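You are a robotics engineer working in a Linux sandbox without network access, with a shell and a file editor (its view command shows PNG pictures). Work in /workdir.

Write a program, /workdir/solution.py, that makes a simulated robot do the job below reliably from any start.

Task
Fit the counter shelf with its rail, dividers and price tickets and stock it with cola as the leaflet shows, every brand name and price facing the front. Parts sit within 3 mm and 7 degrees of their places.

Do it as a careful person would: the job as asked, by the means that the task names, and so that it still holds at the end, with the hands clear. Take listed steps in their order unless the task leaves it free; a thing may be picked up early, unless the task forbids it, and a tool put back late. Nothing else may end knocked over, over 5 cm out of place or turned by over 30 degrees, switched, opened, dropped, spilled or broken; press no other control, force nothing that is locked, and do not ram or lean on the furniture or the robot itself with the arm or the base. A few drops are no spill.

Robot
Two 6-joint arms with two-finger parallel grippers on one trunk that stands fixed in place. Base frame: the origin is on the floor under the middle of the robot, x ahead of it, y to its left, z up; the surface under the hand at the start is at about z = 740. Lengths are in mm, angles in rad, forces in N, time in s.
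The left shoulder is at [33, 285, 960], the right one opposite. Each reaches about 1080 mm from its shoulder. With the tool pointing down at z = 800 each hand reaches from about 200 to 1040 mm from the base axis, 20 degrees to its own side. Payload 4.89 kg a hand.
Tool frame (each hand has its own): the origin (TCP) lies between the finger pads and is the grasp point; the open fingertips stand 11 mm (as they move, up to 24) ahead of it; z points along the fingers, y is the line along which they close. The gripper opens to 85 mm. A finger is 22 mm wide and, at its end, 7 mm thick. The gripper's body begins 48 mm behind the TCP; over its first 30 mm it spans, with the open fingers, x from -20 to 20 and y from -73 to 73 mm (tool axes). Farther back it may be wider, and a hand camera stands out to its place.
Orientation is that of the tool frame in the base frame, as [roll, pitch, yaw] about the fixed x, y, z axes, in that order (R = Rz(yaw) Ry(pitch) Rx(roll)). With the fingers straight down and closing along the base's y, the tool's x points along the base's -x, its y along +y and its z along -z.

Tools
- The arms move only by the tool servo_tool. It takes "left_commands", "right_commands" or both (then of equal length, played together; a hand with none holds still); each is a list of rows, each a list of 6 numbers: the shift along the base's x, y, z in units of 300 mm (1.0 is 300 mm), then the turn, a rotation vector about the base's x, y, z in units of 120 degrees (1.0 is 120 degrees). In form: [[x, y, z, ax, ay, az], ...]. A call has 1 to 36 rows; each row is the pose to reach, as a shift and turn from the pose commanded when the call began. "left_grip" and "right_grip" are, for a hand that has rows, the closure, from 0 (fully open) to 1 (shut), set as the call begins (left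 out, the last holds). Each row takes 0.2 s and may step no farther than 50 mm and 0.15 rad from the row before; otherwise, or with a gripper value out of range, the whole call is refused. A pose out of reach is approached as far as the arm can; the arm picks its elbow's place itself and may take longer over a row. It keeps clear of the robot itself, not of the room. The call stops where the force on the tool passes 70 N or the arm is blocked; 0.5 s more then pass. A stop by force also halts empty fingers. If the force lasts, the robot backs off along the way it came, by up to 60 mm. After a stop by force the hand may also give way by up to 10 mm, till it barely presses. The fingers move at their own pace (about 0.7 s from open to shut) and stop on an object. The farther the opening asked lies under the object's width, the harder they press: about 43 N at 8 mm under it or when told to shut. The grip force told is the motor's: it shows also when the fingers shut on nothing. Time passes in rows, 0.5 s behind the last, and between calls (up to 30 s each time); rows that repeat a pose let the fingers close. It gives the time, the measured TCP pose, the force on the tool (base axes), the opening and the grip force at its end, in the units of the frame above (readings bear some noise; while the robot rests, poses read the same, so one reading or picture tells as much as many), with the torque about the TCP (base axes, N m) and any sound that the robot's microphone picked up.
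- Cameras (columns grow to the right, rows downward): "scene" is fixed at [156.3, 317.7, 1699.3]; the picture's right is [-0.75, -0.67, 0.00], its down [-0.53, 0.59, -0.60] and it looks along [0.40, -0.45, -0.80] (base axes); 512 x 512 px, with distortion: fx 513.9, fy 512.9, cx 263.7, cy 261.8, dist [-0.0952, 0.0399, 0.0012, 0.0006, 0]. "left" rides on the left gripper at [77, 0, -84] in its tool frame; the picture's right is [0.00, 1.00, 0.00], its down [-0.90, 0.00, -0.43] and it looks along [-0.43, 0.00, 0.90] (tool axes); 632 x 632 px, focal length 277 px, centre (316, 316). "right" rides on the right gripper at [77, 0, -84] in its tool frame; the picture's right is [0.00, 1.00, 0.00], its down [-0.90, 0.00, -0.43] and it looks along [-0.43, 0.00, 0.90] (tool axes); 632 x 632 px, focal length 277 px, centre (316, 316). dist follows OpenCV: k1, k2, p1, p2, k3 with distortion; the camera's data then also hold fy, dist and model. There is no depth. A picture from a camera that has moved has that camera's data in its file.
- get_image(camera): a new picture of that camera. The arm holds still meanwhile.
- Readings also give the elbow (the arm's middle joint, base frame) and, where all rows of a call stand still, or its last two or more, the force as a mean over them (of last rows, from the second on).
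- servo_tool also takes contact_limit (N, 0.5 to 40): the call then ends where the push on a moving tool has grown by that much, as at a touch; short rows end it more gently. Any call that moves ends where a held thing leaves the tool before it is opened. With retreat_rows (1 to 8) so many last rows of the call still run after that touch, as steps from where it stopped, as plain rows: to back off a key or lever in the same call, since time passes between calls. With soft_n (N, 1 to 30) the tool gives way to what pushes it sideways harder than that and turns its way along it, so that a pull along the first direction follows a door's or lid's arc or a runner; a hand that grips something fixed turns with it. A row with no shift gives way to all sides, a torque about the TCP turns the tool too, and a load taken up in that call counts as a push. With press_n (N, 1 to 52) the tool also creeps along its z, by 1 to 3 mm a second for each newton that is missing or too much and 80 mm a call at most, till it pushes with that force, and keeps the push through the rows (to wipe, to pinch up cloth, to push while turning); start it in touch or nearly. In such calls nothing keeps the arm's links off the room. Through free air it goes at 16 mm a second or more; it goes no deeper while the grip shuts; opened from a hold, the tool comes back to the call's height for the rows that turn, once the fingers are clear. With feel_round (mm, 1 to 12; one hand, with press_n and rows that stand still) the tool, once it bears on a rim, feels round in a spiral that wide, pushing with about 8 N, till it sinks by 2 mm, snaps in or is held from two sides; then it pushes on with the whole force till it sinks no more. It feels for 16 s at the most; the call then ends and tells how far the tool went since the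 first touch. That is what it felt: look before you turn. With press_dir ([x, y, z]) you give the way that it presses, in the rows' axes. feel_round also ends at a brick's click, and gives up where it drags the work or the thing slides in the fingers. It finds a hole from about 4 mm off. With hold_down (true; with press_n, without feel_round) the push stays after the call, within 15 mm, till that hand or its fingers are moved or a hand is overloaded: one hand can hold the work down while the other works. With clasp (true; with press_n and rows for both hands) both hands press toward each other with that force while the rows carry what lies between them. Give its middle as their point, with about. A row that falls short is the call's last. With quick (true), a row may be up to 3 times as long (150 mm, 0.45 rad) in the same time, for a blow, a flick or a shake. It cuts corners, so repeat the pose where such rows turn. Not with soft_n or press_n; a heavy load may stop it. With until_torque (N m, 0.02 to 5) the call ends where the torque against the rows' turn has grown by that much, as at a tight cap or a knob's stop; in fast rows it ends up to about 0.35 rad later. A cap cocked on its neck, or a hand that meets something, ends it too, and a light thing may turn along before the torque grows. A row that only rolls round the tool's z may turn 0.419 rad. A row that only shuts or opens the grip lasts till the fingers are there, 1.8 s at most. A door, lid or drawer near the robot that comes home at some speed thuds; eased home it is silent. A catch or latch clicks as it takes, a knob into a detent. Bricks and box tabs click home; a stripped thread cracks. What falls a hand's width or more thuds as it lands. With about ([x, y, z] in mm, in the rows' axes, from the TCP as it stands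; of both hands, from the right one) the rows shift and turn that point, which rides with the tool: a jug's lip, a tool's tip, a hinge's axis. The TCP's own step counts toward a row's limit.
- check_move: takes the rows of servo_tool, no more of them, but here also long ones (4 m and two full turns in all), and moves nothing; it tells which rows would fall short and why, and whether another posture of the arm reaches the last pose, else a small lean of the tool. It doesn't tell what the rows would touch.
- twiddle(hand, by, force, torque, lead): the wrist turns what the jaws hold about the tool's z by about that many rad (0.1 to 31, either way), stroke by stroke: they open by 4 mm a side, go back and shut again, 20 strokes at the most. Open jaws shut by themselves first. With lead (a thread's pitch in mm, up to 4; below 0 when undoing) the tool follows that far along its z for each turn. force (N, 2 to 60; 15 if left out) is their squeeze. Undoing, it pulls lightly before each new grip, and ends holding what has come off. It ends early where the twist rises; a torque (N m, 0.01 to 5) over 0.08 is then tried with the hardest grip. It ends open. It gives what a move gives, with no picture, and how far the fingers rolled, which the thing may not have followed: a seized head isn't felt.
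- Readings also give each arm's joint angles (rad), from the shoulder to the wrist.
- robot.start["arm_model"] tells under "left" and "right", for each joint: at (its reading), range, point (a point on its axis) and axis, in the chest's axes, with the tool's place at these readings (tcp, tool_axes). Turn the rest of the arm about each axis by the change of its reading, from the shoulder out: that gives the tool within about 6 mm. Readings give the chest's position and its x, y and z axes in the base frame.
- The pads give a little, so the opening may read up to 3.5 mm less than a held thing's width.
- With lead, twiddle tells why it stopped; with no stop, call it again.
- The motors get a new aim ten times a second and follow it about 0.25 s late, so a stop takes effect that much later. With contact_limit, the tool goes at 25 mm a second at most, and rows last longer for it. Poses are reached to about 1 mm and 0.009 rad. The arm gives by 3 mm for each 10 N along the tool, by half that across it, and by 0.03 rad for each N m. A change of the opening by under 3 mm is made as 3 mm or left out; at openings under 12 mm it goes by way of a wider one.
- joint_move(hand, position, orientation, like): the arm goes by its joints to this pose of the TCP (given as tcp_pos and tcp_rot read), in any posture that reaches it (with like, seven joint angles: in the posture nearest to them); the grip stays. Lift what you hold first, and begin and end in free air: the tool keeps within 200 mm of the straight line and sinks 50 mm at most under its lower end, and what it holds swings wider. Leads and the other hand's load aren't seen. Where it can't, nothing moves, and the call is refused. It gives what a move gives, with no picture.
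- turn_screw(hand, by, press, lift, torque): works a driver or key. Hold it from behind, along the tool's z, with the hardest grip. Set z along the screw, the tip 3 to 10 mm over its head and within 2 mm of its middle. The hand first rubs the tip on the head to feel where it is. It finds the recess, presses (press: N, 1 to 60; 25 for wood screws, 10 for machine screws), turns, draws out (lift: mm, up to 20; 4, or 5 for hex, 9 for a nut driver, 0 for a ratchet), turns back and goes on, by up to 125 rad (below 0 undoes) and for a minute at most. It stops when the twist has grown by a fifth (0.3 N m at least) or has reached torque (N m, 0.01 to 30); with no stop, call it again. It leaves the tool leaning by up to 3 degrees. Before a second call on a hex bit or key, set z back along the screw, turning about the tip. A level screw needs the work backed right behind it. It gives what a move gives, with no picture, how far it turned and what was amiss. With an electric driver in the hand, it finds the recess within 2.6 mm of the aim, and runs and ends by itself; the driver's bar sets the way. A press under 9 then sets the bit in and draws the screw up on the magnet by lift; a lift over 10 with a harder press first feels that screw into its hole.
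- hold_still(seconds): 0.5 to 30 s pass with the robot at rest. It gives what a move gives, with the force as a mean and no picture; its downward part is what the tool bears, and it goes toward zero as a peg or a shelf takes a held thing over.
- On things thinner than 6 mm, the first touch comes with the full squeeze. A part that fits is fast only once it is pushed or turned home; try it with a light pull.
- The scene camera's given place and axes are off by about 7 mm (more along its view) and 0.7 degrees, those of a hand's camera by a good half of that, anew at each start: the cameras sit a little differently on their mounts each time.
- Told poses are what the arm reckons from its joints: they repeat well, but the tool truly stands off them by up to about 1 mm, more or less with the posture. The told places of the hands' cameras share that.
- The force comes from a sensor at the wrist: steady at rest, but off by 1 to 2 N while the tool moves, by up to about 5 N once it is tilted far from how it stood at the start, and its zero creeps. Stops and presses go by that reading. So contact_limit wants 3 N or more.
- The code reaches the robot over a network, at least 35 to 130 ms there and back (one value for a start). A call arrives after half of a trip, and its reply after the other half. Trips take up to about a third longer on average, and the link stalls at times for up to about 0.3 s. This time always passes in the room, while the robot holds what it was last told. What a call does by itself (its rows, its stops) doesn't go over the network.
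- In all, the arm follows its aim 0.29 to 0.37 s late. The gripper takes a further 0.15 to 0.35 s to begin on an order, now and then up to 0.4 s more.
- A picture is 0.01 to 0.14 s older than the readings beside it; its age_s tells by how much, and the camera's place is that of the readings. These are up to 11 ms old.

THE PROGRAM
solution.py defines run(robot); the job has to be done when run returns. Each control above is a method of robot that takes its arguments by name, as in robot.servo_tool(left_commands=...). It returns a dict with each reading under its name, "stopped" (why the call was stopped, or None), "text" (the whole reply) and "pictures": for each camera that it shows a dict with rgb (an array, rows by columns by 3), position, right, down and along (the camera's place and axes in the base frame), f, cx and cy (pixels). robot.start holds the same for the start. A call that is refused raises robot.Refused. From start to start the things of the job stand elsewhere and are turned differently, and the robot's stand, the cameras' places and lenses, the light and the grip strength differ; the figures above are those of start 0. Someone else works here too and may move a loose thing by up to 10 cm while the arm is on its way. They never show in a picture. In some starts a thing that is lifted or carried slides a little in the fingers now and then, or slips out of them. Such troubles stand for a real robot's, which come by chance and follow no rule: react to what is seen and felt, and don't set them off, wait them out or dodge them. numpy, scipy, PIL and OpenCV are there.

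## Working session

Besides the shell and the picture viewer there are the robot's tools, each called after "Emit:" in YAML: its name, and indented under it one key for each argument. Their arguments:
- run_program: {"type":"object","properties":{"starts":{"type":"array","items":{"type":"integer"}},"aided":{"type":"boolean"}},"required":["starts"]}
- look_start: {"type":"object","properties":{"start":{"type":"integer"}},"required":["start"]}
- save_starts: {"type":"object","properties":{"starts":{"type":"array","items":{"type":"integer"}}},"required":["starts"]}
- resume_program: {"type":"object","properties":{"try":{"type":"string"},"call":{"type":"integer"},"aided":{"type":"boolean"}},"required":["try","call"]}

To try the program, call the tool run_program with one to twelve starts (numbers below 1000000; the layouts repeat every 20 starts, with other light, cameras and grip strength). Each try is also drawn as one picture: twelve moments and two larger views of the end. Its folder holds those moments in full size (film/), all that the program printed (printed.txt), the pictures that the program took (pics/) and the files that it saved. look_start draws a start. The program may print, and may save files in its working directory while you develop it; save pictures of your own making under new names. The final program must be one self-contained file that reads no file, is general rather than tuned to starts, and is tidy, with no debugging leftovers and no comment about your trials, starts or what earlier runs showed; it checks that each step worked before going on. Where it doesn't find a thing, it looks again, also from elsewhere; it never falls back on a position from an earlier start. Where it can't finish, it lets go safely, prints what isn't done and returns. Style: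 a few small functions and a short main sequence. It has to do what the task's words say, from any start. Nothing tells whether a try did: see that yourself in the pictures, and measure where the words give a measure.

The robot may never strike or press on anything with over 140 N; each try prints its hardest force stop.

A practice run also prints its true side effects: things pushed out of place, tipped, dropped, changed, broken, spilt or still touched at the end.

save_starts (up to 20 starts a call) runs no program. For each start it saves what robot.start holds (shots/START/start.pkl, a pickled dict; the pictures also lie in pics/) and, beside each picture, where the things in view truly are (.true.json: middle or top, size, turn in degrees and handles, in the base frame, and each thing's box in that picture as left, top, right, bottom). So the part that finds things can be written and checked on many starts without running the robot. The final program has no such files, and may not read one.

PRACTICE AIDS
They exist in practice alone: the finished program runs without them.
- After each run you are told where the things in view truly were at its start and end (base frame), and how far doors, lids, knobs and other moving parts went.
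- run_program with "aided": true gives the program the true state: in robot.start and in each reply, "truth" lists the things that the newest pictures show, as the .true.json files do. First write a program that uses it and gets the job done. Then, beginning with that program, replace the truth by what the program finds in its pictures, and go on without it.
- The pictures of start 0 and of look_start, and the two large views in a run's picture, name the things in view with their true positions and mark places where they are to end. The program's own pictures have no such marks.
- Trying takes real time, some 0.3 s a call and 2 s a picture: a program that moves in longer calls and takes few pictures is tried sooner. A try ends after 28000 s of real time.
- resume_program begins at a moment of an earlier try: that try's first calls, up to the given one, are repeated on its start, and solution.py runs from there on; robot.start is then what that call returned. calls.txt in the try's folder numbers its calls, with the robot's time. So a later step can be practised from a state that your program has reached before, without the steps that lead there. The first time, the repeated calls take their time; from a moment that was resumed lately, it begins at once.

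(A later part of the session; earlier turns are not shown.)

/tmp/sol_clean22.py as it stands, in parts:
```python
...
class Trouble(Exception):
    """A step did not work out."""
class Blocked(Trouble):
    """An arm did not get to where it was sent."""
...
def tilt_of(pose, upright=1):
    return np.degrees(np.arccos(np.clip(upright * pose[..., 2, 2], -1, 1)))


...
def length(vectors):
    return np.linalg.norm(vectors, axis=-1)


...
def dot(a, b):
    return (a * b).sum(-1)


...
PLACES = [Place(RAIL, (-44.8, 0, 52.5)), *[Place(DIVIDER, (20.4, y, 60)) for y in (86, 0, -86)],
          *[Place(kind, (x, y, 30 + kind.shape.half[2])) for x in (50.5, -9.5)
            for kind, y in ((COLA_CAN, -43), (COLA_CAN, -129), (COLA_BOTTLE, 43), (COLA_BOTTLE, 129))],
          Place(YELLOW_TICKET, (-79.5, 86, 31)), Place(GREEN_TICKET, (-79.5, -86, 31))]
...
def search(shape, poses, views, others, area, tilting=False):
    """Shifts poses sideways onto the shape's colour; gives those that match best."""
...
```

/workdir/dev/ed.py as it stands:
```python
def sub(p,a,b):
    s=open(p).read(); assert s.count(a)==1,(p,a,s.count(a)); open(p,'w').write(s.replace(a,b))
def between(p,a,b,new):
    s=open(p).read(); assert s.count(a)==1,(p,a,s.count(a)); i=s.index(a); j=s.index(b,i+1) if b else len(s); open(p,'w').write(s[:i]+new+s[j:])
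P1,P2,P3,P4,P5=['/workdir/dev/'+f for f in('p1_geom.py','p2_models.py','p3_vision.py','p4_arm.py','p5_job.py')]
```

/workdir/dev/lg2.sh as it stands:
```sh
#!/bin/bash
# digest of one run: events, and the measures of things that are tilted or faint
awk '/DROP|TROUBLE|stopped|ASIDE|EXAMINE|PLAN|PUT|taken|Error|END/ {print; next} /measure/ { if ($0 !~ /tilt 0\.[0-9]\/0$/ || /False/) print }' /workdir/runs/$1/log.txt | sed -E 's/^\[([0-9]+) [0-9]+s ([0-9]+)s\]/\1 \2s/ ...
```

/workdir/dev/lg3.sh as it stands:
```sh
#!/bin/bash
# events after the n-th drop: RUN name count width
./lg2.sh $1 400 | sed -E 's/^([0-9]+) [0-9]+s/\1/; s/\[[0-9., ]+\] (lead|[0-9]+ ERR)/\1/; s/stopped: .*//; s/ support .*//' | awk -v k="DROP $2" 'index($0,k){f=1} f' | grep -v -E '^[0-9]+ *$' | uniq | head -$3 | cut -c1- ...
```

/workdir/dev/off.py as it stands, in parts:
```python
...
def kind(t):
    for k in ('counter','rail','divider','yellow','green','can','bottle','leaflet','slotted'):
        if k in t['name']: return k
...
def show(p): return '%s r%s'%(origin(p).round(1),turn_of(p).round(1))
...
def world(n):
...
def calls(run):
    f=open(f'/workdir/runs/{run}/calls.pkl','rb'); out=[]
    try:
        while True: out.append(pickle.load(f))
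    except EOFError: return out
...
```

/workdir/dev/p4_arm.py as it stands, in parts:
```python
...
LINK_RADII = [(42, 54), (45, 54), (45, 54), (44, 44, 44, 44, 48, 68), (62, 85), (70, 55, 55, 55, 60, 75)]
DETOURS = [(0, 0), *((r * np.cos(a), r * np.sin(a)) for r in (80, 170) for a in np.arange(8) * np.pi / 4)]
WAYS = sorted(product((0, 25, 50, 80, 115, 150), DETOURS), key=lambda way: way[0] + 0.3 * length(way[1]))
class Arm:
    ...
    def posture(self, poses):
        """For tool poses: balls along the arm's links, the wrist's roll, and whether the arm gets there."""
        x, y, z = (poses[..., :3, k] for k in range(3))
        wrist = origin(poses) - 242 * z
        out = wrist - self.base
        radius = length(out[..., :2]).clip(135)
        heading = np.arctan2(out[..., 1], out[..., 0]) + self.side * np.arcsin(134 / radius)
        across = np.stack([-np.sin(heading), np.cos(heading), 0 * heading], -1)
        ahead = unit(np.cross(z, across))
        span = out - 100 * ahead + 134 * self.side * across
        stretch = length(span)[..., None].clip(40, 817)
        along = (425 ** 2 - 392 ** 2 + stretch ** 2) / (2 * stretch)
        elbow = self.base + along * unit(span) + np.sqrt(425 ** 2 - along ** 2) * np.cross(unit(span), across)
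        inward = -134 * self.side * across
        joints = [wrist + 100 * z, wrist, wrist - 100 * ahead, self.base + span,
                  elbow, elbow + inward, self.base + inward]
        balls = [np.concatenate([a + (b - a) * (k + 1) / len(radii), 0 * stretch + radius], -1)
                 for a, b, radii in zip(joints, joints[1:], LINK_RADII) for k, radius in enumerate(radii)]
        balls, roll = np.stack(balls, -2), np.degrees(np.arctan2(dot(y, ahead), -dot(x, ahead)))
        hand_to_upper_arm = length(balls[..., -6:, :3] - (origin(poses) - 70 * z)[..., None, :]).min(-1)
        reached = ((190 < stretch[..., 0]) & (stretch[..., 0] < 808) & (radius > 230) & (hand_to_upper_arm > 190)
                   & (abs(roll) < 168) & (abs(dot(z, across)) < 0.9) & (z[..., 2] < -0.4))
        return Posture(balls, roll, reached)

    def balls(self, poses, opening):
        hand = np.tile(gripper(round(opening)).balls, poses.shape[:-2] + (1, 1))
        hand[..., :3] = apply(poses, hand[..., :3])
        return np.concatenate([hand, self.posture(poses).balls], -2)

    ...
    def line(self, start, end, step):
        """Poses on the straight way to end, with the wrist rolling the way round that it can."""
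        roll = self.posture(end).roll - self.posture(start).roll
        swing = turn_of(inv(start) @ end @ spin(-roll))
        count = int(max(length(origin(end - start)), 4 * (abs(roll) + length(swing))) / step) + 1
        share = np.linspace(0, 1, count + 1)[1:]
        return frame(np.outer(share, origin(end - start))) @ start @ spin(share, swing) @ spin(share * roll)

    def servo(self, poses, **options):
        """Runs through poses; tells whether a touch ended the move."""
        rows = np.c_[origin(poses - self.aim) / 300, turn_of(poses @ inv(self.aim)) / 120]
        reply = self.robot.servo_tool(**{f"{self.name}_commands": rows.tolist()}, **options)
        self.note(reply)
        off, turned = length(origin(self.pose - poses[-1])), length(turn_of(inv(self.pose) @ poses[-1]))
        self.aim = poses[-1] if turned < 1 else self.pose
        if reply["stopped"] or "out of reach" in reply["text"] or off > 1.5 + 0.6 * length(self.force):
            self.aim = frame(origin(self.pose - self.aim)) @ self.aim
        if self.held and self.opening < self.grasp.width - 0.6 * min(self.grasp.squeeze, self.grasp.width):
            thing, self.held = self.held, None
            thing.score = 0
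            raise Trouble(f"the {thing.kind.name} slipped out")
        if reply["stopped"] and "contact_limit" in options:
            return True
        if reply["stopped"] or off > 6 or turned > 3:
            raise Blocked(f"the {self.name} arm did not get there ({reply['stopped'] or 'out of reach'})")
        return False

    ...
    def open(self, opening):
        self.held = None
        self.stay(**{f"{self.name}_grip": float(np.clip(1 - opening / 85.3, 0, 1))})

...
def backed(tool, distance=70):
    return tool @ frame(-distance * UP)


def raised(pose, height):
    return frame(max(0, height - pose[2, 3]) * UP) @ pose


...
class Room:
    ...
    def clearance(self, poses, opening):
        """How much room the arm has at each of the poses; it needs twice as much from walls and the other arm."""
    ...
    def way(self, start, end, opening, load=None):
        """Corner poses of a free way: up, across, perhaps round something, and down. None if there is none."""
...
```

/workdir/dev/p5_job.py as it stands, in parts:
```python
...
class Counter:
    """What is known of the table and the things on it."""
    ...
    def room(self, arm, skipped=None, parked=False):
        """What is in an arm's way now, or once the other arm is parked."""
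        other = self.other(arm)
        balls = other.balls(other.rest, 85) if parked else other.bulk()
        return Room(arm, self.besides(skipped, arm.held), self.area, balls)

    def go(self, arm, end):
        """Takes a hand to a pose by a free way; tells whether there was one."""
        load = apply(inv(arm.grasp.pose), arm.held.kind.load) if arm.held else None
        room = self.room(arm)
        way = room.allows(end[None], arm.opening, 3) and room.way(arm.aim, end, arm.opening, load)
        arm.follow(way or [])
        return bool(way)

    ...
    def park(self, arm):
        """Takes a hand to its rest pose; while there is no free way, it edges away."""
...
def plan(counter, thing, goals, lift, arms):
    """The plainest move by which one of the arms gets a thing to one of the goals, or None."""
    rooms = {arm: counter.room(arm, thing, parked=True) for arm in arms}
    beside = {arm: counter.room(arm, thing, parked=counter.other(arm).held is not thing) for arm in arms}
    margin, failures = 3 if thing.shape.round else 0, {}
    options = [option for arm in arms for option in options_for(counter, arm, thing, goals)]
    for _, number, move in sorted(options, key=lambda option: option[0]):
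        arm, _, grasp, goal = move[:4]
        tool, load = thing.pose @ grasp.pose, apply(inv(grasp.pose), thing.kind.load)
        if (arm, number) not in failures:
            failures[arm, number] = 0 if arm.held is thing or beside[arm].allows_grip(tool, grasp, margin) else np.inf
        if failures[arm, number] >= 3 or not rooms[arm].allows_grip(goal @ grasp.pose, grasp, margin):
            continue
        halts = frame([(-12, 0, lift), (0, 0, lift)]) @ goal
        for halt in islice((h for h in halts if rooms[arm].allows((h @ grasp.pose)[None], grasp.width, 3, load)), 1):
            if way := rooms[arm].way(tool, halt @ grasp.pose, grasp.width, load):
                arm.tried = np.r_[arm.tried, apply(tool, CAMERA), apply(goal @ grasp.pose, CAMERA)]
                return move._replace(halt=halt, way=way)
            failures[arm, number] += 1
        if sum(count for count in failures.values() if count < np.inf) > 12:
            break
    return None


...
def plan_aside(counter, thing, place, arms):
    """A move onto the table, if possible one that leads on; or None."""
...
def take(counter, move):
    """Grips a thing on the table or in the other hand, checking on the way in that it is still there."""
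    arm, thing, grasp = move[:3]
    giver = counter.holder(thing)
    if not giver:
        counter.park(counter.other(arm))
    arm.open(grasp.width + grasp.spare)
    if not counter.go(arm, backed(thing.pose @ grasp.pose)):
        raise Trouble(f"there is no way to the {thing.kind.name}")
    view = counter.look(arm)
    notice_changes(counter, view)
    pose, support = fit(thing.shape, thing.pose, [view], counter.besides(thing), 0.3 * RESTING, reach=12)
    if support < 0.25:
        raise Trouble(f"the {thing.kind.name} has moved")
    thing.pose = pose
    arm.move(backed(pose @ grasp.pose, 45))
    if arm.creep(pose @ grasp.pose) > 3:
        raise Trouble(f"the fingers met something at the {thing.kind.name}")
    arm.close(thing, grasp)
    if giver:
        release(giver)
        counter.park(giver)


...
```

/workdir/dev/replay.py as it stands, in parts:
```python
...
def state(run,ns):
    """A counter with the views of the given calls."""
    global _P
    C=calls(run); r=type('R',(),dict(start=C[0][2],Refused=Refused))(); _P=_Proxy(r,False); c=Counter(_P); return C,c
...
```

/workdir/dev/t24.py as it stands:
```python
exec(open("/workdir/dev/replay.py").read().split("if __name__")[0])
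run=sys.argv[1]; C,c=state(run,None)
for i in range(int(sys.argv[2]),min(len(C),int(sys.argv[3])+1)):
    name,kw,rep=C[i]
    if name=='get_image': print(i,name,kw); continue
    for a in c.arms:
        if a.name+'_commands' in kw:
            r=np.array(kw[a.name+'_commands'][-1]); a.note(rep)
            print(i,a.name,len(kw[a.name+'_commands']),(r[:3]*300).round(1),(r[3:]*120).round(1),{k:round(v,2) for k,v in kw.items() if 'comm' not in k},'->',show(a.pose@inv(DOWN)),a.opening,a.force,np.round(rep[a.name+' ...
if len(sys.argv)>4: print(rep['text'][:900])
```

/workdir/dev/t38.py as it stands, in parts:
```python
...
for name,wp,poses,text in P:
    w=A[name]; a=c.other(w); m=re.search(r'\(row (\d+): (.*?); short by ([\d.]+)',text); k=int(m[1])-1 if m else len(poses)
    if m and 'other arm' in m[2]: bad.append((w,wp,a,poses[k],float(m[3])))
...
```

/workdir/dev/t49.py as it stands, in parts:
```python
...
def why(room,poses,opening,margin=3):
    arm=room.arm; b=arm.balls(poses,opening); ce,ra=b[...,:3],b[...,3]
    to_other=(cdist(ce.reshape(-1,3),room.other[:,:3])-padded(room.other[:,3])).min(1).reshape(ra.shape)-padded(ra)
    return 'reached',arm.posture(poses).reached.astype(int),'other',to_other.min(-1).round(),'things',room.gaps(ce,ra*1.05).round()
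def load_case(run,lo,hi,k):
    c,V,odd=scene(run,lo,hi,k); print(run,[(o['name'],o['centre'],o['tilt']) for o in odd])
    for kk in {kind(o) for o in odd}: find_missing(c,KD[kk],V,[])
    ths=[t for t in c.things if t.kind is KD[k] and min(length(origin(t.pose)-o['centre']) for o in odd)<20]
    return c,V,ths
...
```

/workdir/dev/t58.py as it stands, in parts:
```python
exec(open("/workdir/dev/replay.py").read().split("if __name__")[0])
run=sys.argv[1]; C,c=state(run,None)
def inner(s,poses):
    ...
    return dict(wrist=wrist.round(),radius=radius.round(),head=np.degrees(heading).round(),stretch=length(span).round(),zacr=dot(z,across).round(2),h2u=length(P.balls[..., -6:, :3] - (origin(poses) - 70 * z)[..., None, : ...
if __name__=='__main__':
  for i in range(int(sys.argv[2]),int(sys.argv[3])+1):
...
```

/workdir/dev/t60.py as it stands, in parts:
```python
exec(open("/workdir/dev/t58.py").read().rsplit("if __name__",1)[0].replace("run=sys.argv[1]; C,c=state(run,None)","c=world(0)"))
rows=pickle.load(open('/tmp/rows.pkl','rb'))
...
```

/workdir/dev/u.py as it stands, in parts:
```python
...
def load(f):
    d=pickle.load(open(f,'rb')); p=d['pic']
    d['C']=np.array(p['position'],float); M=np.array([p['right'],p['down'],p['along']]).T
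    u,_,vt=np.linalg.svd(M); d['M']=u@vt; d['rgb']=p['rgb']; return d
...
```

```bash
cd /workdir; cat > dev/t61.py <<'E'
exec(open("/workdir/dev/t58.py").read().rsplit("if __name__",1)[0].replace("run=sys.argv[1]; C,c=state(run,None)","c=world(0)"))
import collections
O=sum((pickle.load(open(f,'rb')) for f in glob.glob('/workdir/runs/025*/probe.pkl')),[])
a=c.arms[0]; bad=[];good=[]
for poses,t in O:
    m=re.search(r'\(row (\d+): (.*?);',t)
    if m: k=int(m[1])-1; bad.append((poses[k],m[2])); good+=list(poses[:k][-20:][::-3])
    else: good+=list(poses[-20:][::-3])
good=np.array(good)
def feats(P):
    d=inner(a,P); B=a.posture(P).balls; z=P[:,:3,2]
    H=a.balls(P,85)[:,:-20]
    fore=(length(H[:,:,None,:3]-B[:,None,6:12,:3])-H[:,:,None,3]-B[:,None,6:12,3]).min((1,2))
    return np.c_[d['zacr'],d['stretch'],d['radius'],d['h2u'],d['roll'],B[:,1,:3],B[:,3,:3],B[:,5,:3],fore,tilt_of(P,-1)]
if __name__=='__main__':
    print(len(O),collections.Counter(b[1] for b in bad))
    F=feats(np.array([b[0] for b in bad])); print('zacr stretch radius h2u roll wrist w2 w1 fore tilt')
    for k in np.argsort(F[:,0])[::max(1,len(F)//60)]: print('%.2f'%F[k,0],F[k,1:].round().astype(int),bad[k][1][-14:])
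E
python dev/t61.py
```

```text
2600 Counter({'joint 6 at its end (1 is at the shoulder)': 105, "the arm would meet the robot's body": 27, 'the arm would meet the other arm': 27})
zacr stretch radius h2u roll wrist w2 w1 fore tilt
-0.73 [ 389  382  395 -121  369  644 1238  315  561 1251  203  635 1251  209   48]  the shoulder)
-0.65 [ 545  521  421 -156  579  375 1242  501  362 1303  477  494 1303  191   53]  the shoulder)
-0.52 [ 379  463  377 -159  522  388 1018  442  370 1074  412  500 1074  200   45]  the shoulder)
-0.49 [ 422  448  521  146  382  108 1259  308  145 1203  368  265 1203  202   44]  the shoulder)
-0.44 [ 309  246  360 -132  283  524 1296  238  451 1244  124  523 1244  201   40]  the shoulder)
-0.39 [ 778  831  459  149  591 -219 1132  533 -168 1195  620  -67 1195  164   44]  the shoulder)
-0.33 [ 738  707  400  156  557  -82 1286  498  -42 1356  574   69 1356  151   48]  the shoulder)
-0.29 [ 310  258  338 -140  311  479 1282  246  415 1242  152  511 1242  192   29]  the shoulder)
-0.28 [ 620  603  447  154  495    3 1277  420   48 1326  489  163 1326  167   33]  the shoulder)
-0.27 [ 788  835  479  150  661 -159 1198  588 -108 1244  664    2 1244  160   31]  the shoulder)
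-0.25 [ 518  605  568 -157  640  591 1048  577  556  980  511  673  980  180   45]  the shoulder)
-0.25 [ 639  597  405 -128  551  760 1285  500  704 1350  401  794 1350  147   43]  the shoulder)
-0.23 [ 237  325  252 -131  358  550 1049  295  480 1083  195  570 1083  188   24]  the shoulder)
-0.20 [ 379  441  324 -130  442  641 1067  387  582 1127  288  672 1127  175   38]  the shoulder)
-0.18 [ 570  627  434 -132  595  748 1044  547  703 1119  455  799 1119  158   50]  the shoulder)
-0.17 [ 711  801  517  152  667 -102 1005  594  -58 1057  663   57 1057  168   33]  the shoulder)
-0.16 [ 605  693  528  139  452 -152 1064  386  -87 1104  480    9 1104  176   25]  the shoulder)
-0.13 [ 528  602  478  159  531   46 1092  451   85 1137  508  206 1137  174   28]  the shoulder)
-0.08 [ 427  517  542  141  372    8 1061  314   53  993  396  159  993  167   43]  the shoulder)
-0.07 [ 377  318  364 -138  362  520 1303  290  452 1285  199  550 1285  172   11]  the shoulder)
-0.01 [ 438  521  485 -144  543  615 1125  463  555 1130  383  663 1130  176    3]  the shoulder)
0.06 [ 418  386  349 -135  408  586 1261  340  516 1283  244  610 1283  150   13]  the shoulder)
0.08 [ 502  469  417 -138  477  633 1291  408  566 1318  315  663 1318  146   16]  the shoulder)
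0.09 [ 481  564  493 -147  586  625 1108  505  569 1128  429  678 1128  163   13]  the shoulder)
0.15 [ 455  551  560  146  408   -7 1095  338   45 1047  418  153 1047  163   30]  the shoulder)
0.17 [ 492  558  424 -149  578  629 1068  513  582 1128  434  691 1128  141   38]  the shoulder)
0.21 [ 460  530  396 -159  578  535 1030  512  501 1098  451  620 1098  138   44]  the shoulder)
0.22 [ 441  477  526  145  339   34 1247  268   89 1203  350  195 1203  162   29]  the shoulder)
0.23 [ 371  478  514  135  251  -18 1024  194   50  977  297  135  977  150   31]  the shoulder)
0.25 [ 524  525  569  134  275  -58 1323  222    8 1271  326   92 1271  160   35]  the shoulder)
0.25 [ 337  416  490  155  315   91 1121  257  129 1050  331  241 1050  144   48]  the shoulder)
0.26 [ 513  522  389 -162  575  507 1185  503  474 1246  447  596 1246  121   40]  the shoulder)
0.27 [ 358  412  500  139  209   36 1195  163   91 1125  265  178 1125  151   46]  the shoulder)
0.29 [ 235  327  400  162  268  167 1023  211  196  946  270  316  946  114   52]  the shoulder)
0.33 [ 673  695  407  126  437 -164 1124  398 -124 1207  495  -31 1207   95   58]  the shoulder)
0.33 [ 590  665  481 -159  694  619 1029  627  582 1093  562  699 1093  123   44]  the shoulder)
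0.36 [ 446  534  537  140  294  -60 1034  248   -6  964  350   81  964  133   48]  the shoulder)
0.38 [ 274  297  437  166  229  176 1216  185  200 1129  249  317 1129  135   62]  the shoulder)
0.38 [ 700  715  403 -166  743  633 1144  694  607 1227  631  725 1227   83   59]  the shoulder)
0.39 [ 577  645  560  124  270 -189 1193  219 -104 1186  333  -35 1186  147   24]  the shoulder)
0.41 [ 458  559  554  131  257 -103 1069  206  -29 1024  317   47 1024  142   36]  the shoulder)
0.45 [ 613  601  409  125  376  -90 1215  329  -42 1288  424   52 1288   87   53]  the shoulder)
0.48 [ 493  572  565  129  229 -127 1156  186  -54 1103  301   14 1103  138   42]  the shoulder)
0.52 [ 223  287  390  157  167  154 1152  121  193 1072  207  295 1072  117   59]  the shoulder)
0.53 [ 401  438  520  154  282   43 1232  232   88 1158  321  188 1158  129   55]  the shoulder)
0.54 [ 435  480  531  159  319   16 1200  278   52 1117  366  153 1117  120   62]  the shoulder)
0.56 [ 363  454  385  142  369   88 1028  292  132 1074  359  248 1074  128   43]  the shoulder)
0.58 [ 768  809  491 -130  288 -356 1207  249 -277 1254  370 -218 1254   83   44]  the other arm
0.59 [ 516  473  436  141  365   58 1299  286  110 1330  360  222 1330  101   40]  the shoulder)
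0.62 [ 737  787  496 -133  247 -344 1174  213 -264 1224  335 -211 1224   84   47]  the other arm
0.62 [ 657  734  558 -161  247 -290 1167  204 -200 1172  326 -143 1172  110   38]  the other arm
0.63 [ 380  473  416  139  356   52 1040  280  104 1078  356  215 1078  120   44]  the shoulder)
0.66 [ 348  430  449  152  220   21 1002  180   69  924  283  155  924   81   62]  the shoulder)
0.68 [ 586  659  567   54  173 -229 1192  138 -140 1164  262  -91 1164   87   45]  the other arm
0.71 [ 671  763  531 -120  288 -308 1000  248 -231 1050  367 -170 1050   95   53]  the other arm
0.71 [ 664  742  509 -127  275 -290 1037  239 -219 1096  358 -157 1096   88   55]  the other arm
0.71 [ 423  530  519  135  231  -81 1041  181   -5 1002  292   70 1002  110   50]  the shoulder)
0.73 [ 551  663  558  -20  248 -216 1004  201 -128 1002  319  -65 1002  117   47]  the other arm
0.75 [ 592  702  560   73  278 -247 1008  229 -160 1014  346  -95 1014   92   49]  the other arm
0.76 [ 570  650  560  -67  159 -222 1171  125 -133 1141  250  -85 1141  108   52]  the other arm
0.78 [ 440  490  429  131  359   32 1125  289   84 1174  369  191 1174   87   56]  the shoulder)
0.78 [ 586  660  507   36  228 -218 1063  191 -144 1120  311  -84 1120   51   59]  the other arm
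0.79 [ 561  672  555 -113  260 -222 1011  212 -135 1003  330  -70 1003   97   52]  the other arm
0.80 [ 584  625  544  130  303 -156 1252  246  -75 1241  355    3 1241   94   54]  the shoulder)
0.80 [ 584  689  552   68  257 -241 1046  211 -153 1055  329  -90 1055   82   53]  the other arm
0.82 [ 580  680  539 -105  261 -230 1035  215 -145 1064  333  -81 1064   98   57]  the other arm
0.83 [ 325  441  431  -65  501  417 1000  406  387 1009  366  515 1009   94   56] e robot's body
0.83 [ 563  608  547  -67  523   25 1252  437   70 1225  500  189 1225   93   58] e robot's body
0.83 [ 403  462  467  135  318   36 1179  241   99 1172  325  203 1172   92   56] e robot's body
0.83 [ 548  627  548  -60  592   89 1170  504  121 1136  549  247 1136   93   59] e robot's body
0.84 [ 356  468  466  109  526  453 1038  437  419 1010  389  545 1010   91   59] e robot's body
0.84 [ 402  473  480  -75  162  -42 1165  114   44 1147  232  108 1147   95   58] e robot's body
0.84 [ 288  379  403  -67  408  272 1113  311  276 1090  316  410 1090   93   58] e robot's body
0.85 [309 429 434 -71 488 423 973 396 392 954 353 519 954  87  58] e robot's body
0.85 [ 282  400  407  101  410  226 1021  312  242 1010  334  374 1010   94   59] e robot's body
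0.85 [299 416 426 -68 474 463 949 385 422 926 329 544 926  80  59] e robot's body
0.86 [372 490 474 -82 290 -13 973 221  59 965 317 152 965  92  59] e robot's body
0.86 [343 455 452 -68 397 114 949 311 154 917 368 276 917  78  61] e robot's body
0.88 [ 483  520  514  -89  578  373 1240  480  356 1226  457  489 1226   89   62] e robot's body
0.90 [315 436 429  85 343  89 964 258 141 972 329 255 972  72  64] e robot's body
```

```bash
cd /workdir; python - <<'E'
exec(open("/workdir/dev/t61.py").read().rsplit("if __name__",1)[0])
F=feats(np.array([b[0] for b in bad if 'body' in b[1]]))
print(np.sort(F[:,0]).round(2)); print(F[F[:,0]<.83].round(2))
G=feats(good); print(len(G),[(t,int((G[:,0]>t).sum())) for t in (.7,.75,.8,.85)])
low=G[(G[:,10]<1000)]; print('lowest w2 x with z<1000',np.sort(low[:,8])[:20].round())
E
```

```text
[0.38 0.62 0.77 0.83 0.83 0.83 0.83 0.83 0.83 0.83 0.84 0.84 0.84 0.84 0.84 0.85 0.85 0.85 0.85 0.85 0.86 0.86 0.86 0.86 0.88 0.88 0.9 ]
[[  0.77 431.   501.   464.   144.   240.2  -47.61 915.13 199.58   7.08 841.93 307.15  86.98 841.93  68.15  64.29]
 [  0.38 302.   370.   413.   -16.   200.9   78.45 932.46 158.39 122.92 853.63 255.26 215.51 853.63  95.47  55.26]
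 [  0.62 362.   417.   427.   146.   255.05  51.23 905.83 211.85  92.04 825.41 303.87 189.45 825.41  71.25  62.12]]
18182 [(0.7, 1106), (0.75, 605), (0.8, 235), (0.85, 40)]
lowest w2 x with z<1000 [ 95.  98. 102. 109. 110. 118. 121. 122. 123. 124. 126. 126. 129. 131. 132. 136. 139. 139. 140. 145.]
```

```bash
cd /workdir; cat > /tmp/e2.py <<'E'
import sys; sys.path.insert(0,'/workdir/dev')
from ed import *
sub(P4,'''        reached = ((190 < stretch[..., 0]) & (stretch[..., 0] < 808) & (radius > 230) & (hand_to_upper_arm > 190)
                   & (abs(roll) < 168) & (abs(dot(z, across)) < 0.9) & (z[..., 2] < -0.4))
''','''        to_trunk, outward = length(balls[..., :3] - TRUNK).min(-1), self.side * dot(z, across)
        reached = ((190 < stretch[..., 0]) & (stretch[..., 0] < 808) & (radius > 230) & (hand_to_upper_arm > 190)
                   & (to_trunk > 250) & (abs(roll) < 168) & (-0.9 < outward) & (outward < 0.78) & (z[..., 2] < -0.4))
''')
sub(P4,'''DETOURS = ''','''TRUNK = (0, 0, 820)
DETOURS = ''')
sub(P4,'''        reply = self.robot.servo_tool(**{f"{self.name}_commands": rows.tolist()}, **options)
''','''        commands = {f"{self.name}_commands": rows.tolist()}
        if not options and "fall short" in self.robot.check_move(**commands)["text"]:
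            raise Blocked(f"the {self.name} arm would not get there")
        reply = self.robot.servo_tool(**commands, **options)
''')
E
python /tmp/e2.py; cd dev; ./lg3.sh 024_start56 can 14 190; cat t30.py | head -30
```

```text
168 DROP can [843.2 -296.5 914.1] r[0.1 0.1 73.4]
170 TROUBLE the can slipped out
218 measure can 0.49 [940.2 -289.6 765.8] r[55 78.1 58.6] lead 8 14 ERR [0.2 0.4 -1.2] yaw 88.7 tilt 90.0/90
218 EXAMINE can
229 measure can 0.65 [940.6 -290.4 765.8] r[53.8 79 58.5] lead 21 3 ERR [0.6 -0.4 -1.2] yaw 89.5 tilt 90.0/90
229 PLAN can [940.6 -290.4 765.8] r[53.8 79 58.5] None
229 PLAN can [940.6 -290.4 765.8] r[53.8 79 58.5] ('right', 'tilts 3 3', 53.0, '[887.1 -315.7 765.8] r[53.8 79 58.5]')
229 PLAN can [887.1 -315.7 765.8] r[53.8 79 58.5] None
229 PLAN can [940.6 -290.4 765.8] r[53.8 79 58.5] ('right', 'tilts 3 3', 53.0, '[907.1 -155.7 765.8] r[69.7 60 35.6]')
229 PLAN can [907.1 -155.7 765.8] r[69.7 60 35.6] None
229 PLAN can [940.6 -290.4 765.8] r[53.8 79 58.5] ('right', 'tilts 3 3', 53.0, '[907.1 -155.7 765.8] r[33.4 95.5 80.5]')
229 PLAN can [907.1 -155.7 765.8] r[33.4 95.5 80.5] None
229 PLAN can [940.6 -290.4 765.8] r[53.8 79 58.5] ('right', 'tilts 3 3', 53.0, '[887.1 -315.7 765.8] r[81.3 39.2 12.2]')
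229 PLAN can [887.1 -315.7 765.8] r[81.3 39.2 12.2] ('right', 'tilts 32 60', 53.0, '[777.5 -43.5 837 ] r[0 0 0]')
exec(open("/workdir/dev/ev.py").read())
def scene(run,lo,hi,fallen_kind):
    C,c=state(run,None); mounts(run,c); ns=[i for i,x in enumerate(C) if x[0]=='get_image']
    first=[next(i for i in ns if C[i][1]['camera']==h) for h in('left','right')]
    V=[v for v in views_of(C,c,first+[i for i in ns if lo<=i<=hi]) if v.n>=lo]
    w=world(int(run.split('start')[1])%20); c.shelf,c.rack,c.area,c.field=w.shelf,w.rack,w.area,w.field; T={}
    for i in ns:
        if lo<=i<=hi:
            for t in C[i][2]['truth']: T[t['name'],tuple(np.round(np.array(t['centre'])/8))]=t
    odd=[]
    for t in T.values():
        k=kind(t)
        if k in KD and t['tilt']<3:
            if all(length(origin(u.pose)-t['centre'])>12 for u in c.things): c.things.append(Thing(KD[k].shape,tpose(t),KD[k])); c.things[-1].front_known=True
        elif k in KD: odd.append(t)
    find_leaflet(c,V); _P.truth=odd or _P.truth
    for a in c.arms: a.pose=a.aim=a.rest; a.opening=85
    return c,V,odd
if __name__=='__main__':
  print({k:len(v.grasps.pose) for k,v in KD.items()})
  for run,lo,hi,k in [('016_start6',56,100,'divider'),('016_start9',56,100,'divider')]:
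    c,V,odd=scene(run,lo,hi,k); print(odd[0]); find_missing(c,KD[k],V,[]); th=c.things[-1]
    t=time.time(); print(plan(c,th,hand_over_poses(th),0,c.arms) is not None,[s.round() for s in drags(c,th)[:6]],time.time()-t)
    print(show(c.shelf.pose),show(c.rack.pose),len(th.shape.skin))
```

```bash
cd /workdir; cat > dev/t62.py <<'E'
exec(open("/workdir/dev/t49.py").read().rsplit("if __name__",1)[0])
_log=lambda *a:None
c,V,ths=load_case('024_start56',171,218,'can'); th=ths[0]; th.front_known=True
print('leaflet',show(c.leaflet.pose),'area',c.area)
pl=PLACES[4]
for _ in range(3):
    m=plan_aside(c,th,pl,c.arms); a=m.arm; end=backed(th.pose@m.grasp.pose); room=c.room(a); o=m.grasp.width+m.grasp.spare
    print(show(end),a.posture(end).roll,why(room,end[None],o),room.clearance(end[None],o),room.way(a.aim,end,o) is not None)
    print(why(room,a.line(end,raised(end,1020),30),o),room.clearance(a.line(end,raised(end,1020),30),o).round()); print(why(room,a.line(a.aim,raised(end,1020),60),o))
E
python dev/t62.py 2>&1 | sed 's/array//g' | cut -c1-420
```

```text
024_start56 [('slim cola can', [940.0, -290.0, 767.0], 90)]
leaflet [994.7   4.2 740. ] r[ 0.   0.  -1.1] area [[ 460. -700.]
 [1217.  700.]]
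[ 940.4 -287.   845.8] r[ -4.2 179.9  -3.1] -2.195234699272149 ('reached', ([1]), 'other', ([405.]), 'things', ([46.])) [46.22078787] True
('reached', ([1, 1, 0, 0, 0, 0]), 'other', ([405., 405., 405., 405., 405., 405.]), 'things', ([ 72., 100., 125., 141., 141., 141.])) [ 72. 100. 125. 141. 141. 141.]
('reached', ([1, 1, 1, 1, 1, 1, 1, 1, 0]), 'other', ([335., 354., 371., 388., 405., 405., 405., 405., 405.]), 'things', ([141., 141., 141., 141., 141., 141., 141., 141., 141.]))
[ 940.4 -287.   845.8] r[ -4.2 179.9  -3.1] -2.195234699272149 ('reached', ([1]), 'other', ([405.]), 'things', ([46.])) [46.22078787] True
('reached', ([1, 1, 0, 0, 0, 0]), 'other', ([405., 405., 405., 405., 405., 405.]), 'things', ([ 72., 100., 125., 141., 141., 141.])) [ 72. 100. 125. 141. 141. 141.]
('reached', ([1, 1, 1, 1, 1, 1, 1, 1, 0]), 'other', ([335., 354., 371., 388., 405., 405., 405., 405., 405.]), 'things', ([141., 141., 141., 141., 141., 141., 141., 141., 141.]))
[ 940.4 -287.   845.8] r[ -4.2 179.9  -3.1] -2.195234699272149 ('reached', ([1]), 'other', ([405.]), 'things', ([46.])) [46.22078787] True
('reached', ([1, 1, 0, 0, 0, 0]), 'other', ([405., 405., 405., 405., 405., 405.]), 'things', ([ 72., 100., 125., 141., 141., 141.])) [ 72. 100. 125. 141. 141. 141.]
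('reached', ([1, 1, 1, 1, 1, 1, 1, 1, 0]), 'other', ([335., 354., 371., 388., 405., 405., 405., 405., 405.]), 'things', ([141., 141., 141., 141., 141., 141., 141., 141., 141.]))
```

```bash
cd /workdir; grep -B2 "no way to the can" runs/024_start56/log.txt | grep -v "^--" | cut -c1-200 | head -9; grep "leaflet" runs/024_start56/log.txt | head -5;  python dev/t24.py 024_start56 226 234 | cut -c1-160
```

```text
[229 550s 779s] PLAN can [ 940.6 -290.4  765.8] r[53.8 79.  58.5] ('right', 'tilts 3 3', 53.0, '[ 887.1 -315.7  765.8] r[81.3 39.2 12.2]')
[229 550s 782s] PLAN can [ 887.1 -315.7  765.8] r[81.3 39.2 12.2] ('right', 'tilts 32 60', 53.0, '[777.5 -43.5 837. ] r[0. 0. 0.]')
[230 568s 793s] TROUBLE there is no way to the can support 0.80
[285 694s 944s] PLAN can [ 940.4 -290.4  765.8] r[53.  79.3 57.7] ('right', 'tilts 11 11', 53.0, '[ 887.1 -235.7  765.8] r[80.9 39.8 11.3]')
[285 694s 949s] PLAN can [ 887.1 -235.7  765.8] r[80.9 39.8 11.3] ('right', 'tilts 31 60', 53.0, '[777.4 -43.6 837. ] r[0. 0. 0.]')
[286 709s 958s] TROUBLE there is no way to the can support 0.82
[342 837s 1111s] PLAN can [ 887.1 -315.7  765.8] r[  8.1 109.  101.1] None
[342 837s 1114s] PLAN can [ 887.1 -315.7  765.8] r[  8.1 109.  101.1] ('right', 'tilts 34 59', 53.0, '[ 887.1 -315.7  807. ] r[  0.   0. 150.]')
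[343 855s 1124s] TROUBLE there is no way to the can support 0.82
[43 81s 232s]   leaflet [994.6   4.4 740. ] r[ 0.   0.  -1.2] 0.87
[130 285s 473s]   leaflet [994.6   4.4 740. ] r[ 0.   0.  -1.2] 0.85
[218 499s 729s]   leaflet [994.6   4.4 740. ] r[ 0.   0.  -1.2] 0.85
[275 654s 890s]   leaflet [994.6   4.4 740. ] r[ 0.   0.  -1.2] 0.86
[331 794s 1069s]   leaflet [994.6   4.4 740. ] r[ 0.   0.  -1.2] 0.87
226 right 3 [ 0.   0.  73.4] [-0. -0. -0.] {} -> [ 871.7 -171.2 1019.6] r[ -7.5 -13.4 -59.7] 85.1 [ 1.  -0.2  0.2]  
227 right 20 [  42.6 -185.5  -71.8] [14.1  5.5 95. ] {} -> [ 914.  -357.2  947.5] r[13.1 -3.8 33.9] 85.1 [ 0.5  0.5 -0.5]  
228 right 12 [  25.6 -111.3  -43.1] [ 15.3 -20.9  52.1] {} -> [ 939.9 -468.1  904.4] r[ 23.3 -23.4  87.9] 85.1 [-0.2 -0.1 -1. ]  
229 get_image {'camera': 'right'}
230 right 3 [0. 0. 0.] [ 0. -0.  0.] {'right_grip': 0.24} -> [ 939.9 -467.9  904.9] r[ 23.3 -23.4  87.9] 65.2 [-0.1  0.2 -0.8]  
231 left 3 [0. 0. 0.] [-0.  0.  0.] {'left_grip': 0.0} -> [ 469.9  449.9 1130.2] r[-0.2 -0.   0. ] 84.4 [-0.6 -0.2 -0.4]  
232 right 3 [0. 0. 0.] [ 0. -0.  0.] {'right_grip': 0.0} -> [ 939.9 -467.9  904.9] r[ 23.3 -23.4  87.9] 85.1 [ 0.2  0.1 -0.7]  
233 right 3 [  0. -15.  26.] [ 0.  0. -0.] {'contact_limit': 10} -> [ 939.4 -482.8  930.5] r[ 23.3 -23.4  87.9] 85.1 [ 0.4  0.1 -1. ]  
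234 right 2 [-18.1   1.3   7.6] [-1.2  1.7 -3. ] {'contact_limit': 10} -> [ 921.6 -481.9  938.1] r[ 22.9 -21.5  84.8] 85.1 [ 0.7 -0.1 -0.8]  
```

```bash
cd /workdir; cat > /tmp/e3.py <<'E'
import sys; sys.path.insert(0,'/workdir/dev')
from ed import *
sub(P5,'''    if not counter.go(arm, backed(thing.pose @ grasp.pose)):
        raise Trouble(f"there is no way to the {thing.kind.name}")
''','''    if not counter.go(arm, backed(thing.pose @ grasp.pose)):
        counter.park(arm)
        if not counter.go(arm, backed(thing.pose @ grasp.pose)):
            raise Trouble(f"there is no way to the {thing.kind.name}")
''')
sub(P5,'''            if way := rooms[arm].way(tool, halt @ grasp.pose, grasp.width, load):
''','''            way = rooms[arm].way(tool, halt @ grasp.pose, grasp.width, load)
            if way and (arm.held is thing or beside[arm].way(arm.rest, backed(tool), grasp.width + grasp.spare)):
''')
E
python /tmp/e3.py; cd dev; ./lg3.sh 024_start59 green 60 165 | grep -v "None$"
```

```text
873 DROP green ticket [404.7 -7.5 901.6] r[0.1 0 1.2]
875 TROUBLE the green ticket slipped out
923 measure divider 0.62 [598.4 135.6 800 ] r[0.2 -180 0 ] 14 ERR [0.4 -0.4 0 ] yaw 0.1 tilt 180.0/180
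923 measure green ticket 0.28 [475.3 -14.6 765 ] r[-0 -0 28.3] lead 2 14 ERR [-7.7 2.4 7 ] yaw 29.3 tilt 0.0/73
923 EXAMINE green ticket
935 measure green ticket 0.19 [476.6 -21.6 768 ] r[25 -113.5 -113.5] lead 0 3 ERR [-6.4 -4.6 10 ] yaw -154.2 tilt 90.0/73
935 PLAN green ticket [476.6 -21.6 768 ] r[25 -113.5 -113.5] ('right', 'tilts 45 45', 5.0, '[583.9 -275.1 765 ] r[0 0 150]')
935 PLAN green ticket [583.9 -275.1 765 ] r[0 0 150] ('right', 'tilts 0 0', 56.0, '[497.4 -35.9 771 ] r[0 0 -0]')
944 TROUBLE the fingers met something at the green ticket
989 measure divider 0.51 [405.5 -47.6 778 ] r[-0 0 -89.3] 14 ERR [-2.5 0.4 0 ] yaw -0.3 tilt 0.0/5
989 measure divider 0.61 [598.2 135.7 800 ] r[0.2 -180 0 ] 14 ERR [0.2 -0.3 0 ] yaw 0.1 tilt 180.0/180
989 measure green ticket 0.29 [477.3 -14.7 768 ] r[-83 -41.2 41.2] lead 0 14 ERR [-2.7 2.3 11 ] yaw 52.8 tilt 90.0/74
989 EXAMINE green ticket
1002 measure green ticket 0.43 [472.6 -26.8 739.7] r[-36.4 -19 -151.7] lead 0 3 ERR [-7.4 -9.8 -17.3] yaw -158.6 tilt 29.6/74
1002 PLAN DRAG False [472.6 -26.8 739.7] r[-36.4 -19 -151.7]
1002 EXAMINE green ticket
1016 measure green ticket 0.40 [472.1 -25.1 744.4] r[-40.3 -30.3 -150.6] lead 0 3 ERR [-7.9 -8.1 -12.6] yaw -162.9 tilt 36.4/74
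1016 PLAN DRAG False [472.1 -25.1 744.4] r[-40.3 -30.3 -150.6]
1016 TROUBLE no green ticket is where it can be gripped
1059 measure divider 0.50 [405.6 -47.6 778 ] r[-0 0 -89.3] 14 ERR [-2.4 0.4 0 ] yaw -0.3 tilt 0.0/5
1059 measure divider 0.61 [598.4 135.8 800 ] r[0.3 -180 -0 ] 14 ERR [0.4 -0.2 0 ] yaw 0.2 tilt 180.0/180
1059 measure green ticket 0.28 [482.6 -12 765 ] r[61.3 169.2 -0 ] lead 0 14 ERR [2.6 5 8 ] yaw 140.2 tilt 180.0/74
1059 EXAMINE green ticket
1071 measure green ticket 0.36 [478.5 -15.6 757.8] r[43.7 133.1 63.6] lead 1 3 ERR [-1.5 1.4 0.8] yaw 138.9 tilt 125.0/74
1071 PLAN green ticket [478.5 -15.6 757.8] r[43.7 133.1 63.6] ('right', 'tilts 13 45', 5.0, '[583.9 -275.1 768 ] r[61 80.9 80.9]')
1071 PLAN green ticket [583.9 -275.1 768 ] r[61 80.9 80.9] ('right', 'tilts 45 45', 5.0, '[523.9 -235.1 765 ] r[0 0 60]')
1079 TROUBLE the fingers missed the green ticket
1124 measure divider 0.48 [405.5 -47.5 778 ] r[-0 0 -89.2] 14 ERR [-2.5 0.5 0 ] yaw -0.2 tilt 0.0/5
1124 measure divider 0.62 [598.4 135.8 800 ] r[0.3 -180 0 ] 14 ERR [0.4 -0.2 0 ] yaw 0.2 tilt 180.0/180
1124 measure green ticket 0.32 [479.9 -15.2 768 ] r[47 96.1 96.1] lead 0 14 ERR [-0.1 1.8 11 ] yaw 127.9 tilt 90.0/74
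1124 EXAMINE green ticket
1136 measure green ticket 0.19 [474.6 -19 772.5] r[-71.4 -67.9 -71.4] lead 0 3 ERR [-5.4 -2 15.5] yaw 110.0 tilt 90.0/74
1136 PLAN green ticket [474.6 -19 772.5] r[-71.4 -67.9 -71.4] ('left', 'tilts 0 0', 50.0, '[423.9 364.9 742.5] r[-49 -80 -49]')
1136 PLAN green ticket [474.6 -19 772.5] r[-71.4 -67.9 -71.4] ('right', 'tilts 0 0', 50.0, '[583.9 -275.1 742.5] r[67.1 -70.7 67.1]')
1136 PLAN green ticket [583.9 -275.1 742.5] r[67.1 -70.7 67.1] ('right', 'tilts 45 45', 56.0, '[583.9 -275.1 765 ] r[0 0 120]')
1144 taken [477.7 -18.4 772.5] r[-71 -68.2 -71 ] 0.41 46.4 ERR [-2.3 -1.4 15.5] yaw 110.7 tilt 90.0/74
1145 TROUBLE the green ticket slipped out
1191 measure divider 0.52 [405.6 -47.6 778 ] r[-0 0 -89.3] 14 ERR [-2.4 0.4 0 ] yaw -0.3 tilt 0.0/5
1191 measure divider 0.62 [598.2 135.6 800 ] r[0.1 -180 0 ] 14 ERR [0.2 -0.4 0 ] yaw 0.0 tilt 180.0/180
1191 measure green ticket 0.50 [478.4 -16.6 762.5] r[0.7 90 -0.7] lead 55 14 ERR [-1.6 0.4 5.5] yaw -26.1 tilt 90.0/74
1191 EXAMINE green ticket
1205 measure green ticket 0.29 [480.3 -18.3 762.5] r[-1.3 90 1.3] lead 0 3 ERR [0.3 -1.3 5.5] yaw -36.3 tilt 90.0/74
1205 PLAN green ticket [480.3 -18.3 762.5] r[-1.3 90 1.3] ('left', 'tilts 0 0', 56.0, '[423.9 364.9 742.5] r[-111.4 28.2 111.4]')
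1205 PLAN green ticket [480.3 -18.3 762.5] r[-1.3 90 1.3] ('left', 'tilts 0 0', 56.0, '[503.9 364.9 742.5] r[-1.3 90 1.3]')
1205 PLAN green ticket [503.9 364.9 742.5] r[-1.3 90 1.3] ('left', 'tilts 45 45', 56.0, '[497.4 -36 771 ] r[0 0 0]')
1214 taken [478.8 -18.2 762.5] r[-1.2 90 1.2] 0.52 56.1 ERR [-1.2 -1.2 5.5] yaw -36.4 tilt 90.0/74
1222 measure green ticket 0.40 [492.5 365.2 779.5] r[-1.2 89.6 1.2] lead 9 2 ERR [-1.5 -0.8 -0.5] yaw 1.5 tilt 89.6/74
1233 measure green ticket 0.72 [504 366.6 742.5] r[-0.5 90 0.5] lead 146 2 ERR [1 -0.4 0.5] yaw -37.0 tilt 90.0/90
1233 ASIDE green ticket
1233 EXAMINE green ticket
```

```bash
cd /workdir/dev; ./lg3.sh 024_start58 can 200 150 | grep -E "DROP|TROUBLE|PUT|ASIDE|taken" | grep -v "out of reach" | head -40
```

```text
205 DROP can [852.5 -111.9 966.2] r[0.1 -0 137.9]
207 TROUBLE the can slipped out
274 taken [862.4 -211.6 765.8] r[2.8 100.2 -77.5] 0.65 52.8 ERR [0.4 0.4 -0.2] yaw -90.2 tilt 90.0/90
288 TROUBLE the can does not go down
326 ASIDE can
333 taken [844.5 -41.6 807 ] r[0 -0 -61] 0.63 52.5 ERR [0.5 0.4 0 ] yaw -2.0 tilt 0.0/0
349 PUT can [0.31]
357 taken [818.1 -241.5 807 ] r[-0 0 105.1] 0.68 52.8 ERR [-0.9 0.5 0 ] yaw 1.1 tilt 0.0/0
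358 TROUBLE the can slipped out
425 taken [898.1 -285.9 765.8] r[120.7 -14.9 120.9] 0.68 52.8 ERR [1.1 -0.9 -0.2] yaw 90.0 tilt 90.0/90
441 ASIDE can
462 taken [844.6 -303.3 765.8] r[122 -20.7 123.5] 0.72 52.5 ERR [1.6 0.7 -0.2] yaw 89.8 tilt 90.0/90
480 ASIDE can
488 taken [617 -257.8 807 ] r[0 -0 -144.5] 0.72 52.8 ERR [1 -0.8 0 ] yaw -1.5 tilt 0.0/0
490 TROUBLE the can slipped out
542 taken [633 -236 807] r[0 0 -131.2] 0.67 52.5 ERR [1 1 0] yaw -1.2 tilt 0.0/0
558 PUT can [0.16]
568 taken [843.9 210.7 838 ] r[-0 -0 -115.6] 0.49 29.9 ERR [-0.1 0.7 0 ] yaw -0.6 tilt 0.0/0
569 DROP bottle [844 210.4 943.6] r[-0.1 0.1 -115.6]
571 TROUBLE the bottle slipped out
638 taken [982.9 257.9 767.1] r[79.9 58 72.1] 0.43 52.8 ERR [-1.1 0.9 2.1] yaw -98.1 tilt 90.0/91
656 ASIDE bottle
679 taken [764.2 259.2 767.1] r[79.6 57.8 70.7] 0.40 53.3 ERR [-0.8 0.2 2.1] yaw -98.0 tilt 90.0/91
700 ASIDE bottle
726 taken [548.9 290.7 838 ] r[-0 -0 155.5] 0.54 29.9 ERR [-1.1 0.7 -0 ] yaw 0.5 tilt 0.0/0
745 PUT bottle [0.29]
754 taken [843.3 330.1 838 ] r[0 -0 149.9] 0.61 30.4 ERR [0.3 0.1 -0 ] yaw -2.1 tilt 0.0/0
755 DROP bottle [843 330.4 973 ] r[0 0.2 149.9]
757 TROUBLE the bottle slipped out
825 taken [737.3 251.5 767 ] r[-85.2 -85.8 120.1] 0.37 51.2 ERR [1.3 0.5 3 ] yaw -93.6 tilt 90.0/92
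840 ASIDE bottle
849 taken [636 237 838] r[-0 -0 -63] 0.50 31.2 ERR [-0 1 0] yaw -1.0 tilt 0.0/0
866 PUT bottle [0.2]
874 taken [457 -138.4 773 ] r[-0 -0 0.7] 0.79 55.9 ERR [1 -0.4 0 ] yaw -0.3 tilt 0.0/0
875 DROP yellow ticket [456.6 -138.6 821.4] r[-0 -0 0.7]
877 TROUBLE the yellow ticket slipped out
932 taken [456.6 -134.6 773 ] r[0 -0 0.6] 0.81 55.9 ERR [0.6 0.4 0 ] yaw -0.4 tilt 0.0/0
950 PUT yellow ticket [0.17]
959 taken [456 -43.4 773 ] r[-0 0 0.6] 0.81 55.9 ERR [1 -0.4 0 ] yaw -0.4 tilt 0.0/0
961 DROP green ticket [482.1 -51.8 901 ] r[-0 0 0.6]
```

```bash
cd /workdir; for s in 54 55 56 57 58 59; do echo $s $(grep -E "DROP (can|bottle)" runs/024_start$s/log.txt | sed -E 's/.*DROP ([a-z]+) \[ *([-0-9.]+) +([-0-9.]+) +([-0-9.]+).*/\1:\4/'); done; python - <<'E'
import pickle,glob,re
# natural slips: height of the tool when the thing left it
for f in sorted(glob.glob('/workdir/runs/02[0134]*/calls.pkl')):
    fh=open(f,'rb'); i=-1; out=[]
    while True:
        try: name,kw,rep=pickle.load(fh)
        except Exception: break
        i+=1
        if name=='servo_tool' and 'left the tool' in (rep['stopped'] or ''):
            h='left' if 'left_commands' in kw else 'right'; s=re.search(r'sound.*',rep['text'])
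            out.append((i,round(rep[h+'_tcp_pos'][2]),s and s[0][:20]))
    if out: print(f.split('/')[-2],out)
E
```

```text
54 can:941.8 can:913.5 bottle:891.6 bottle:917.7
55 can:940.8 can:860.5 bottle:918.4 bottle:972.7
56 can:914.1 bottle:879.1
57 can:940.2 can:942. bottle:926.5 bottle:973.2
58 can:966.2 bottle:943.6 bottle:973.
59 can:860.9 can:888.2 bottle:944.1 bottle:973.1
020_start23 [(278, 960, None), (441, 866, None)]
020_start29 [(227, 974, None), (338, 957, None)]
020_start32 [(81, 932, None)]
020_start36 [(755, 767, None), (823, 769, None)]
021_start38 [(181, 918, None)]
021_start48 [(355, 1073, None)]
023_start108 [(359, 1072, None)]
023_start110 [(285, 959, None)]
024_start55 [(680, 1073, None)]
024_start57 [(51, 898, None), (514, 912, None), (1222, 866, None)]
024_start58 [(358, 984, None), (490, 984, None)]
```

```bash
cd /workdir; python - <<'E'
import pickle,glob,re
for f in sorted(glob.glob('/workdir/runs/024*/calls.pkl')):
    fh=open(f,'rb'); i=-1; out=[]
    while True:
        try: name,kw,rep=pickle.load(fh)
        except Exception: break
        i+=1
        if name=='servo_tool':
            s=re.search(r'thud|knock|click|crack',rep['text'])
            if s: out.append((i,s[0]))
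    print(f.split('/')[-2],out)
E
for s in 57 58 55 59; do echo $s $(grep -E "DROP|slipped" runs/024_start$s/log.txt | sed -E 's/^\[([0-9]+) .*(DROP [a-z]+|slipped).*/\1:\2/'); done; cd dev;  ./lg3.sh 024_start58 can 30 170 | sed -n 3,16p
```

```text
024_start54 [(82, 'thud'), (171, 'thud'), (266, 'thud'), (426, 'thud'), (1014, 'thud')]
024_start55 [(84, 'thud'), (169, 'thud'), (572, 'thud'), (680, 'thud'), (804, 'thud'), (891, 'thud')]
024_start56 [(169, 'thud'), (1120, 'thud')]
024_start57 [(141, 'thud'), (230, 'thud'), (444, 'thud'), (612, 'thud'), (695, 'thud'), (854, 'thud'), (1166, 'thud')]
024_start58 [(89, 'thud'), (206, 'thud'), (358, 'thud'), (490, 'thud'), (570, 'thud'), (756, 'thud'), (962, 'thud')]
024_start59 [(84, 'thud'), (365, 'thud'), (533, 'thud'), (755, 'thud'), (874, 'thud')]
57 51:slipped 140:DROP divider 142:slipped 229:DROP can 231:slipped 443:DROP can 445:slipped 514:slipped 611:DROP bottle 613:slipped 694:DROP bottle 696:slipped 853:DROP yellow 855:slipped 989:slipped 1165:DROP green 1167:slipped 1222:slipped
58 88:DROP divider 90:slipped 205:DROP can 207:slipped 358:slipped 490:slipped 569:DROP bottle 571:slipped 755:DROP bottle 757:slipped 875:DROP yellow 877:slipped 961:DROP green 963:slipped
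55 83:DROP divider 85:slipped 168:DROP can 170:slipped 250:DROP can 252:slipped 427:DROP bottle 429:slipped 571:DROP bottle 573:slipped 680:slipped 803:DROP yellow 805:slipped 890:DROP green 892:slipped
59 83:DROP divider 85:slipped 198:DROP can 200:slipped 279:DROP can 281:slipped 364:DROP bottle 366:slipped 532:DROP bottle 534:slipped 754:DROP yellow 756:slipped 873:DROP green 875:slipped 1145:slipped 1259:slipped
254 measure divider 0.76 [559.3 80.9 754.7] r[85 86.9 56.1] 14 ERR [0.3 -0.1 1.7] yaw 0.6 tilt 113.3/111
254 measure can 0.52 [861.8 -212 765.8] r[3.3 99.9 -76.4] lead 18 14 ERR [-0.2 0 -0.2] yaw -89.8 tilt 90.0/90
254 EXAMINE can
266 measure can 0.53 [860.9 -210.3 765.8] r[1.8 100 -76.6] lead 26 3 ERR [-1.1 1.7 -0.2] yaw -89.0 tilt 90.0/90
266 PLAN can [860.9 -210.3 765.8] r[1.8 100 -76.6] ('right', 'tilts 31 59', 53.0, '[727.9 -42.7 837 ] r[0 0 -0.1]')
274 taken [862.4 -211.6 765.8] r[2.8 100.2 -77.5] 0.65 52.8 ERR [0.4 0.4 -0.2] yaw -90.2 tilt 90.0/90
288 TROUBLE the can does not go down
311 measure divider 0.75 [559 80.8 752.9] r[86.7 86 57.6] 9 ERR [-0 -0.2 -0.1] yaw 0.2 tilt 113.4/111
311 PLAN can [731.8 -42.7 893 ] r[0.1 -1.5 0.1] None
311 PLAN can [731.8 -42.7 893 ] r[0.1 -1.5 0.1] ('right', 'tilts 60 59', 53.0, '[844.3 -41.3 807 ] r[0 0 -60]')
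311 PLAN can [844.3 -41.3 807 ] r[0 0 -60] ('right', 'tilts 0 0', 53.0, '[727.8 -42.6 837 ] r[0 0 -0]')
326 ASIDE can
326 PLAN can [844.3 -41.9 807 ] r[0 -0 -61] ('right', 'tilts 0 0', 53.0, '[727.8 -42.6 837 ] r[0 0 -0]')
333 taken [844.5 -41.6 807 ] r[0 -0 -61] 0.63 52.5 ERR [0.5 0.4 0 ] yaw -2.0 tilt 0.0/0
```

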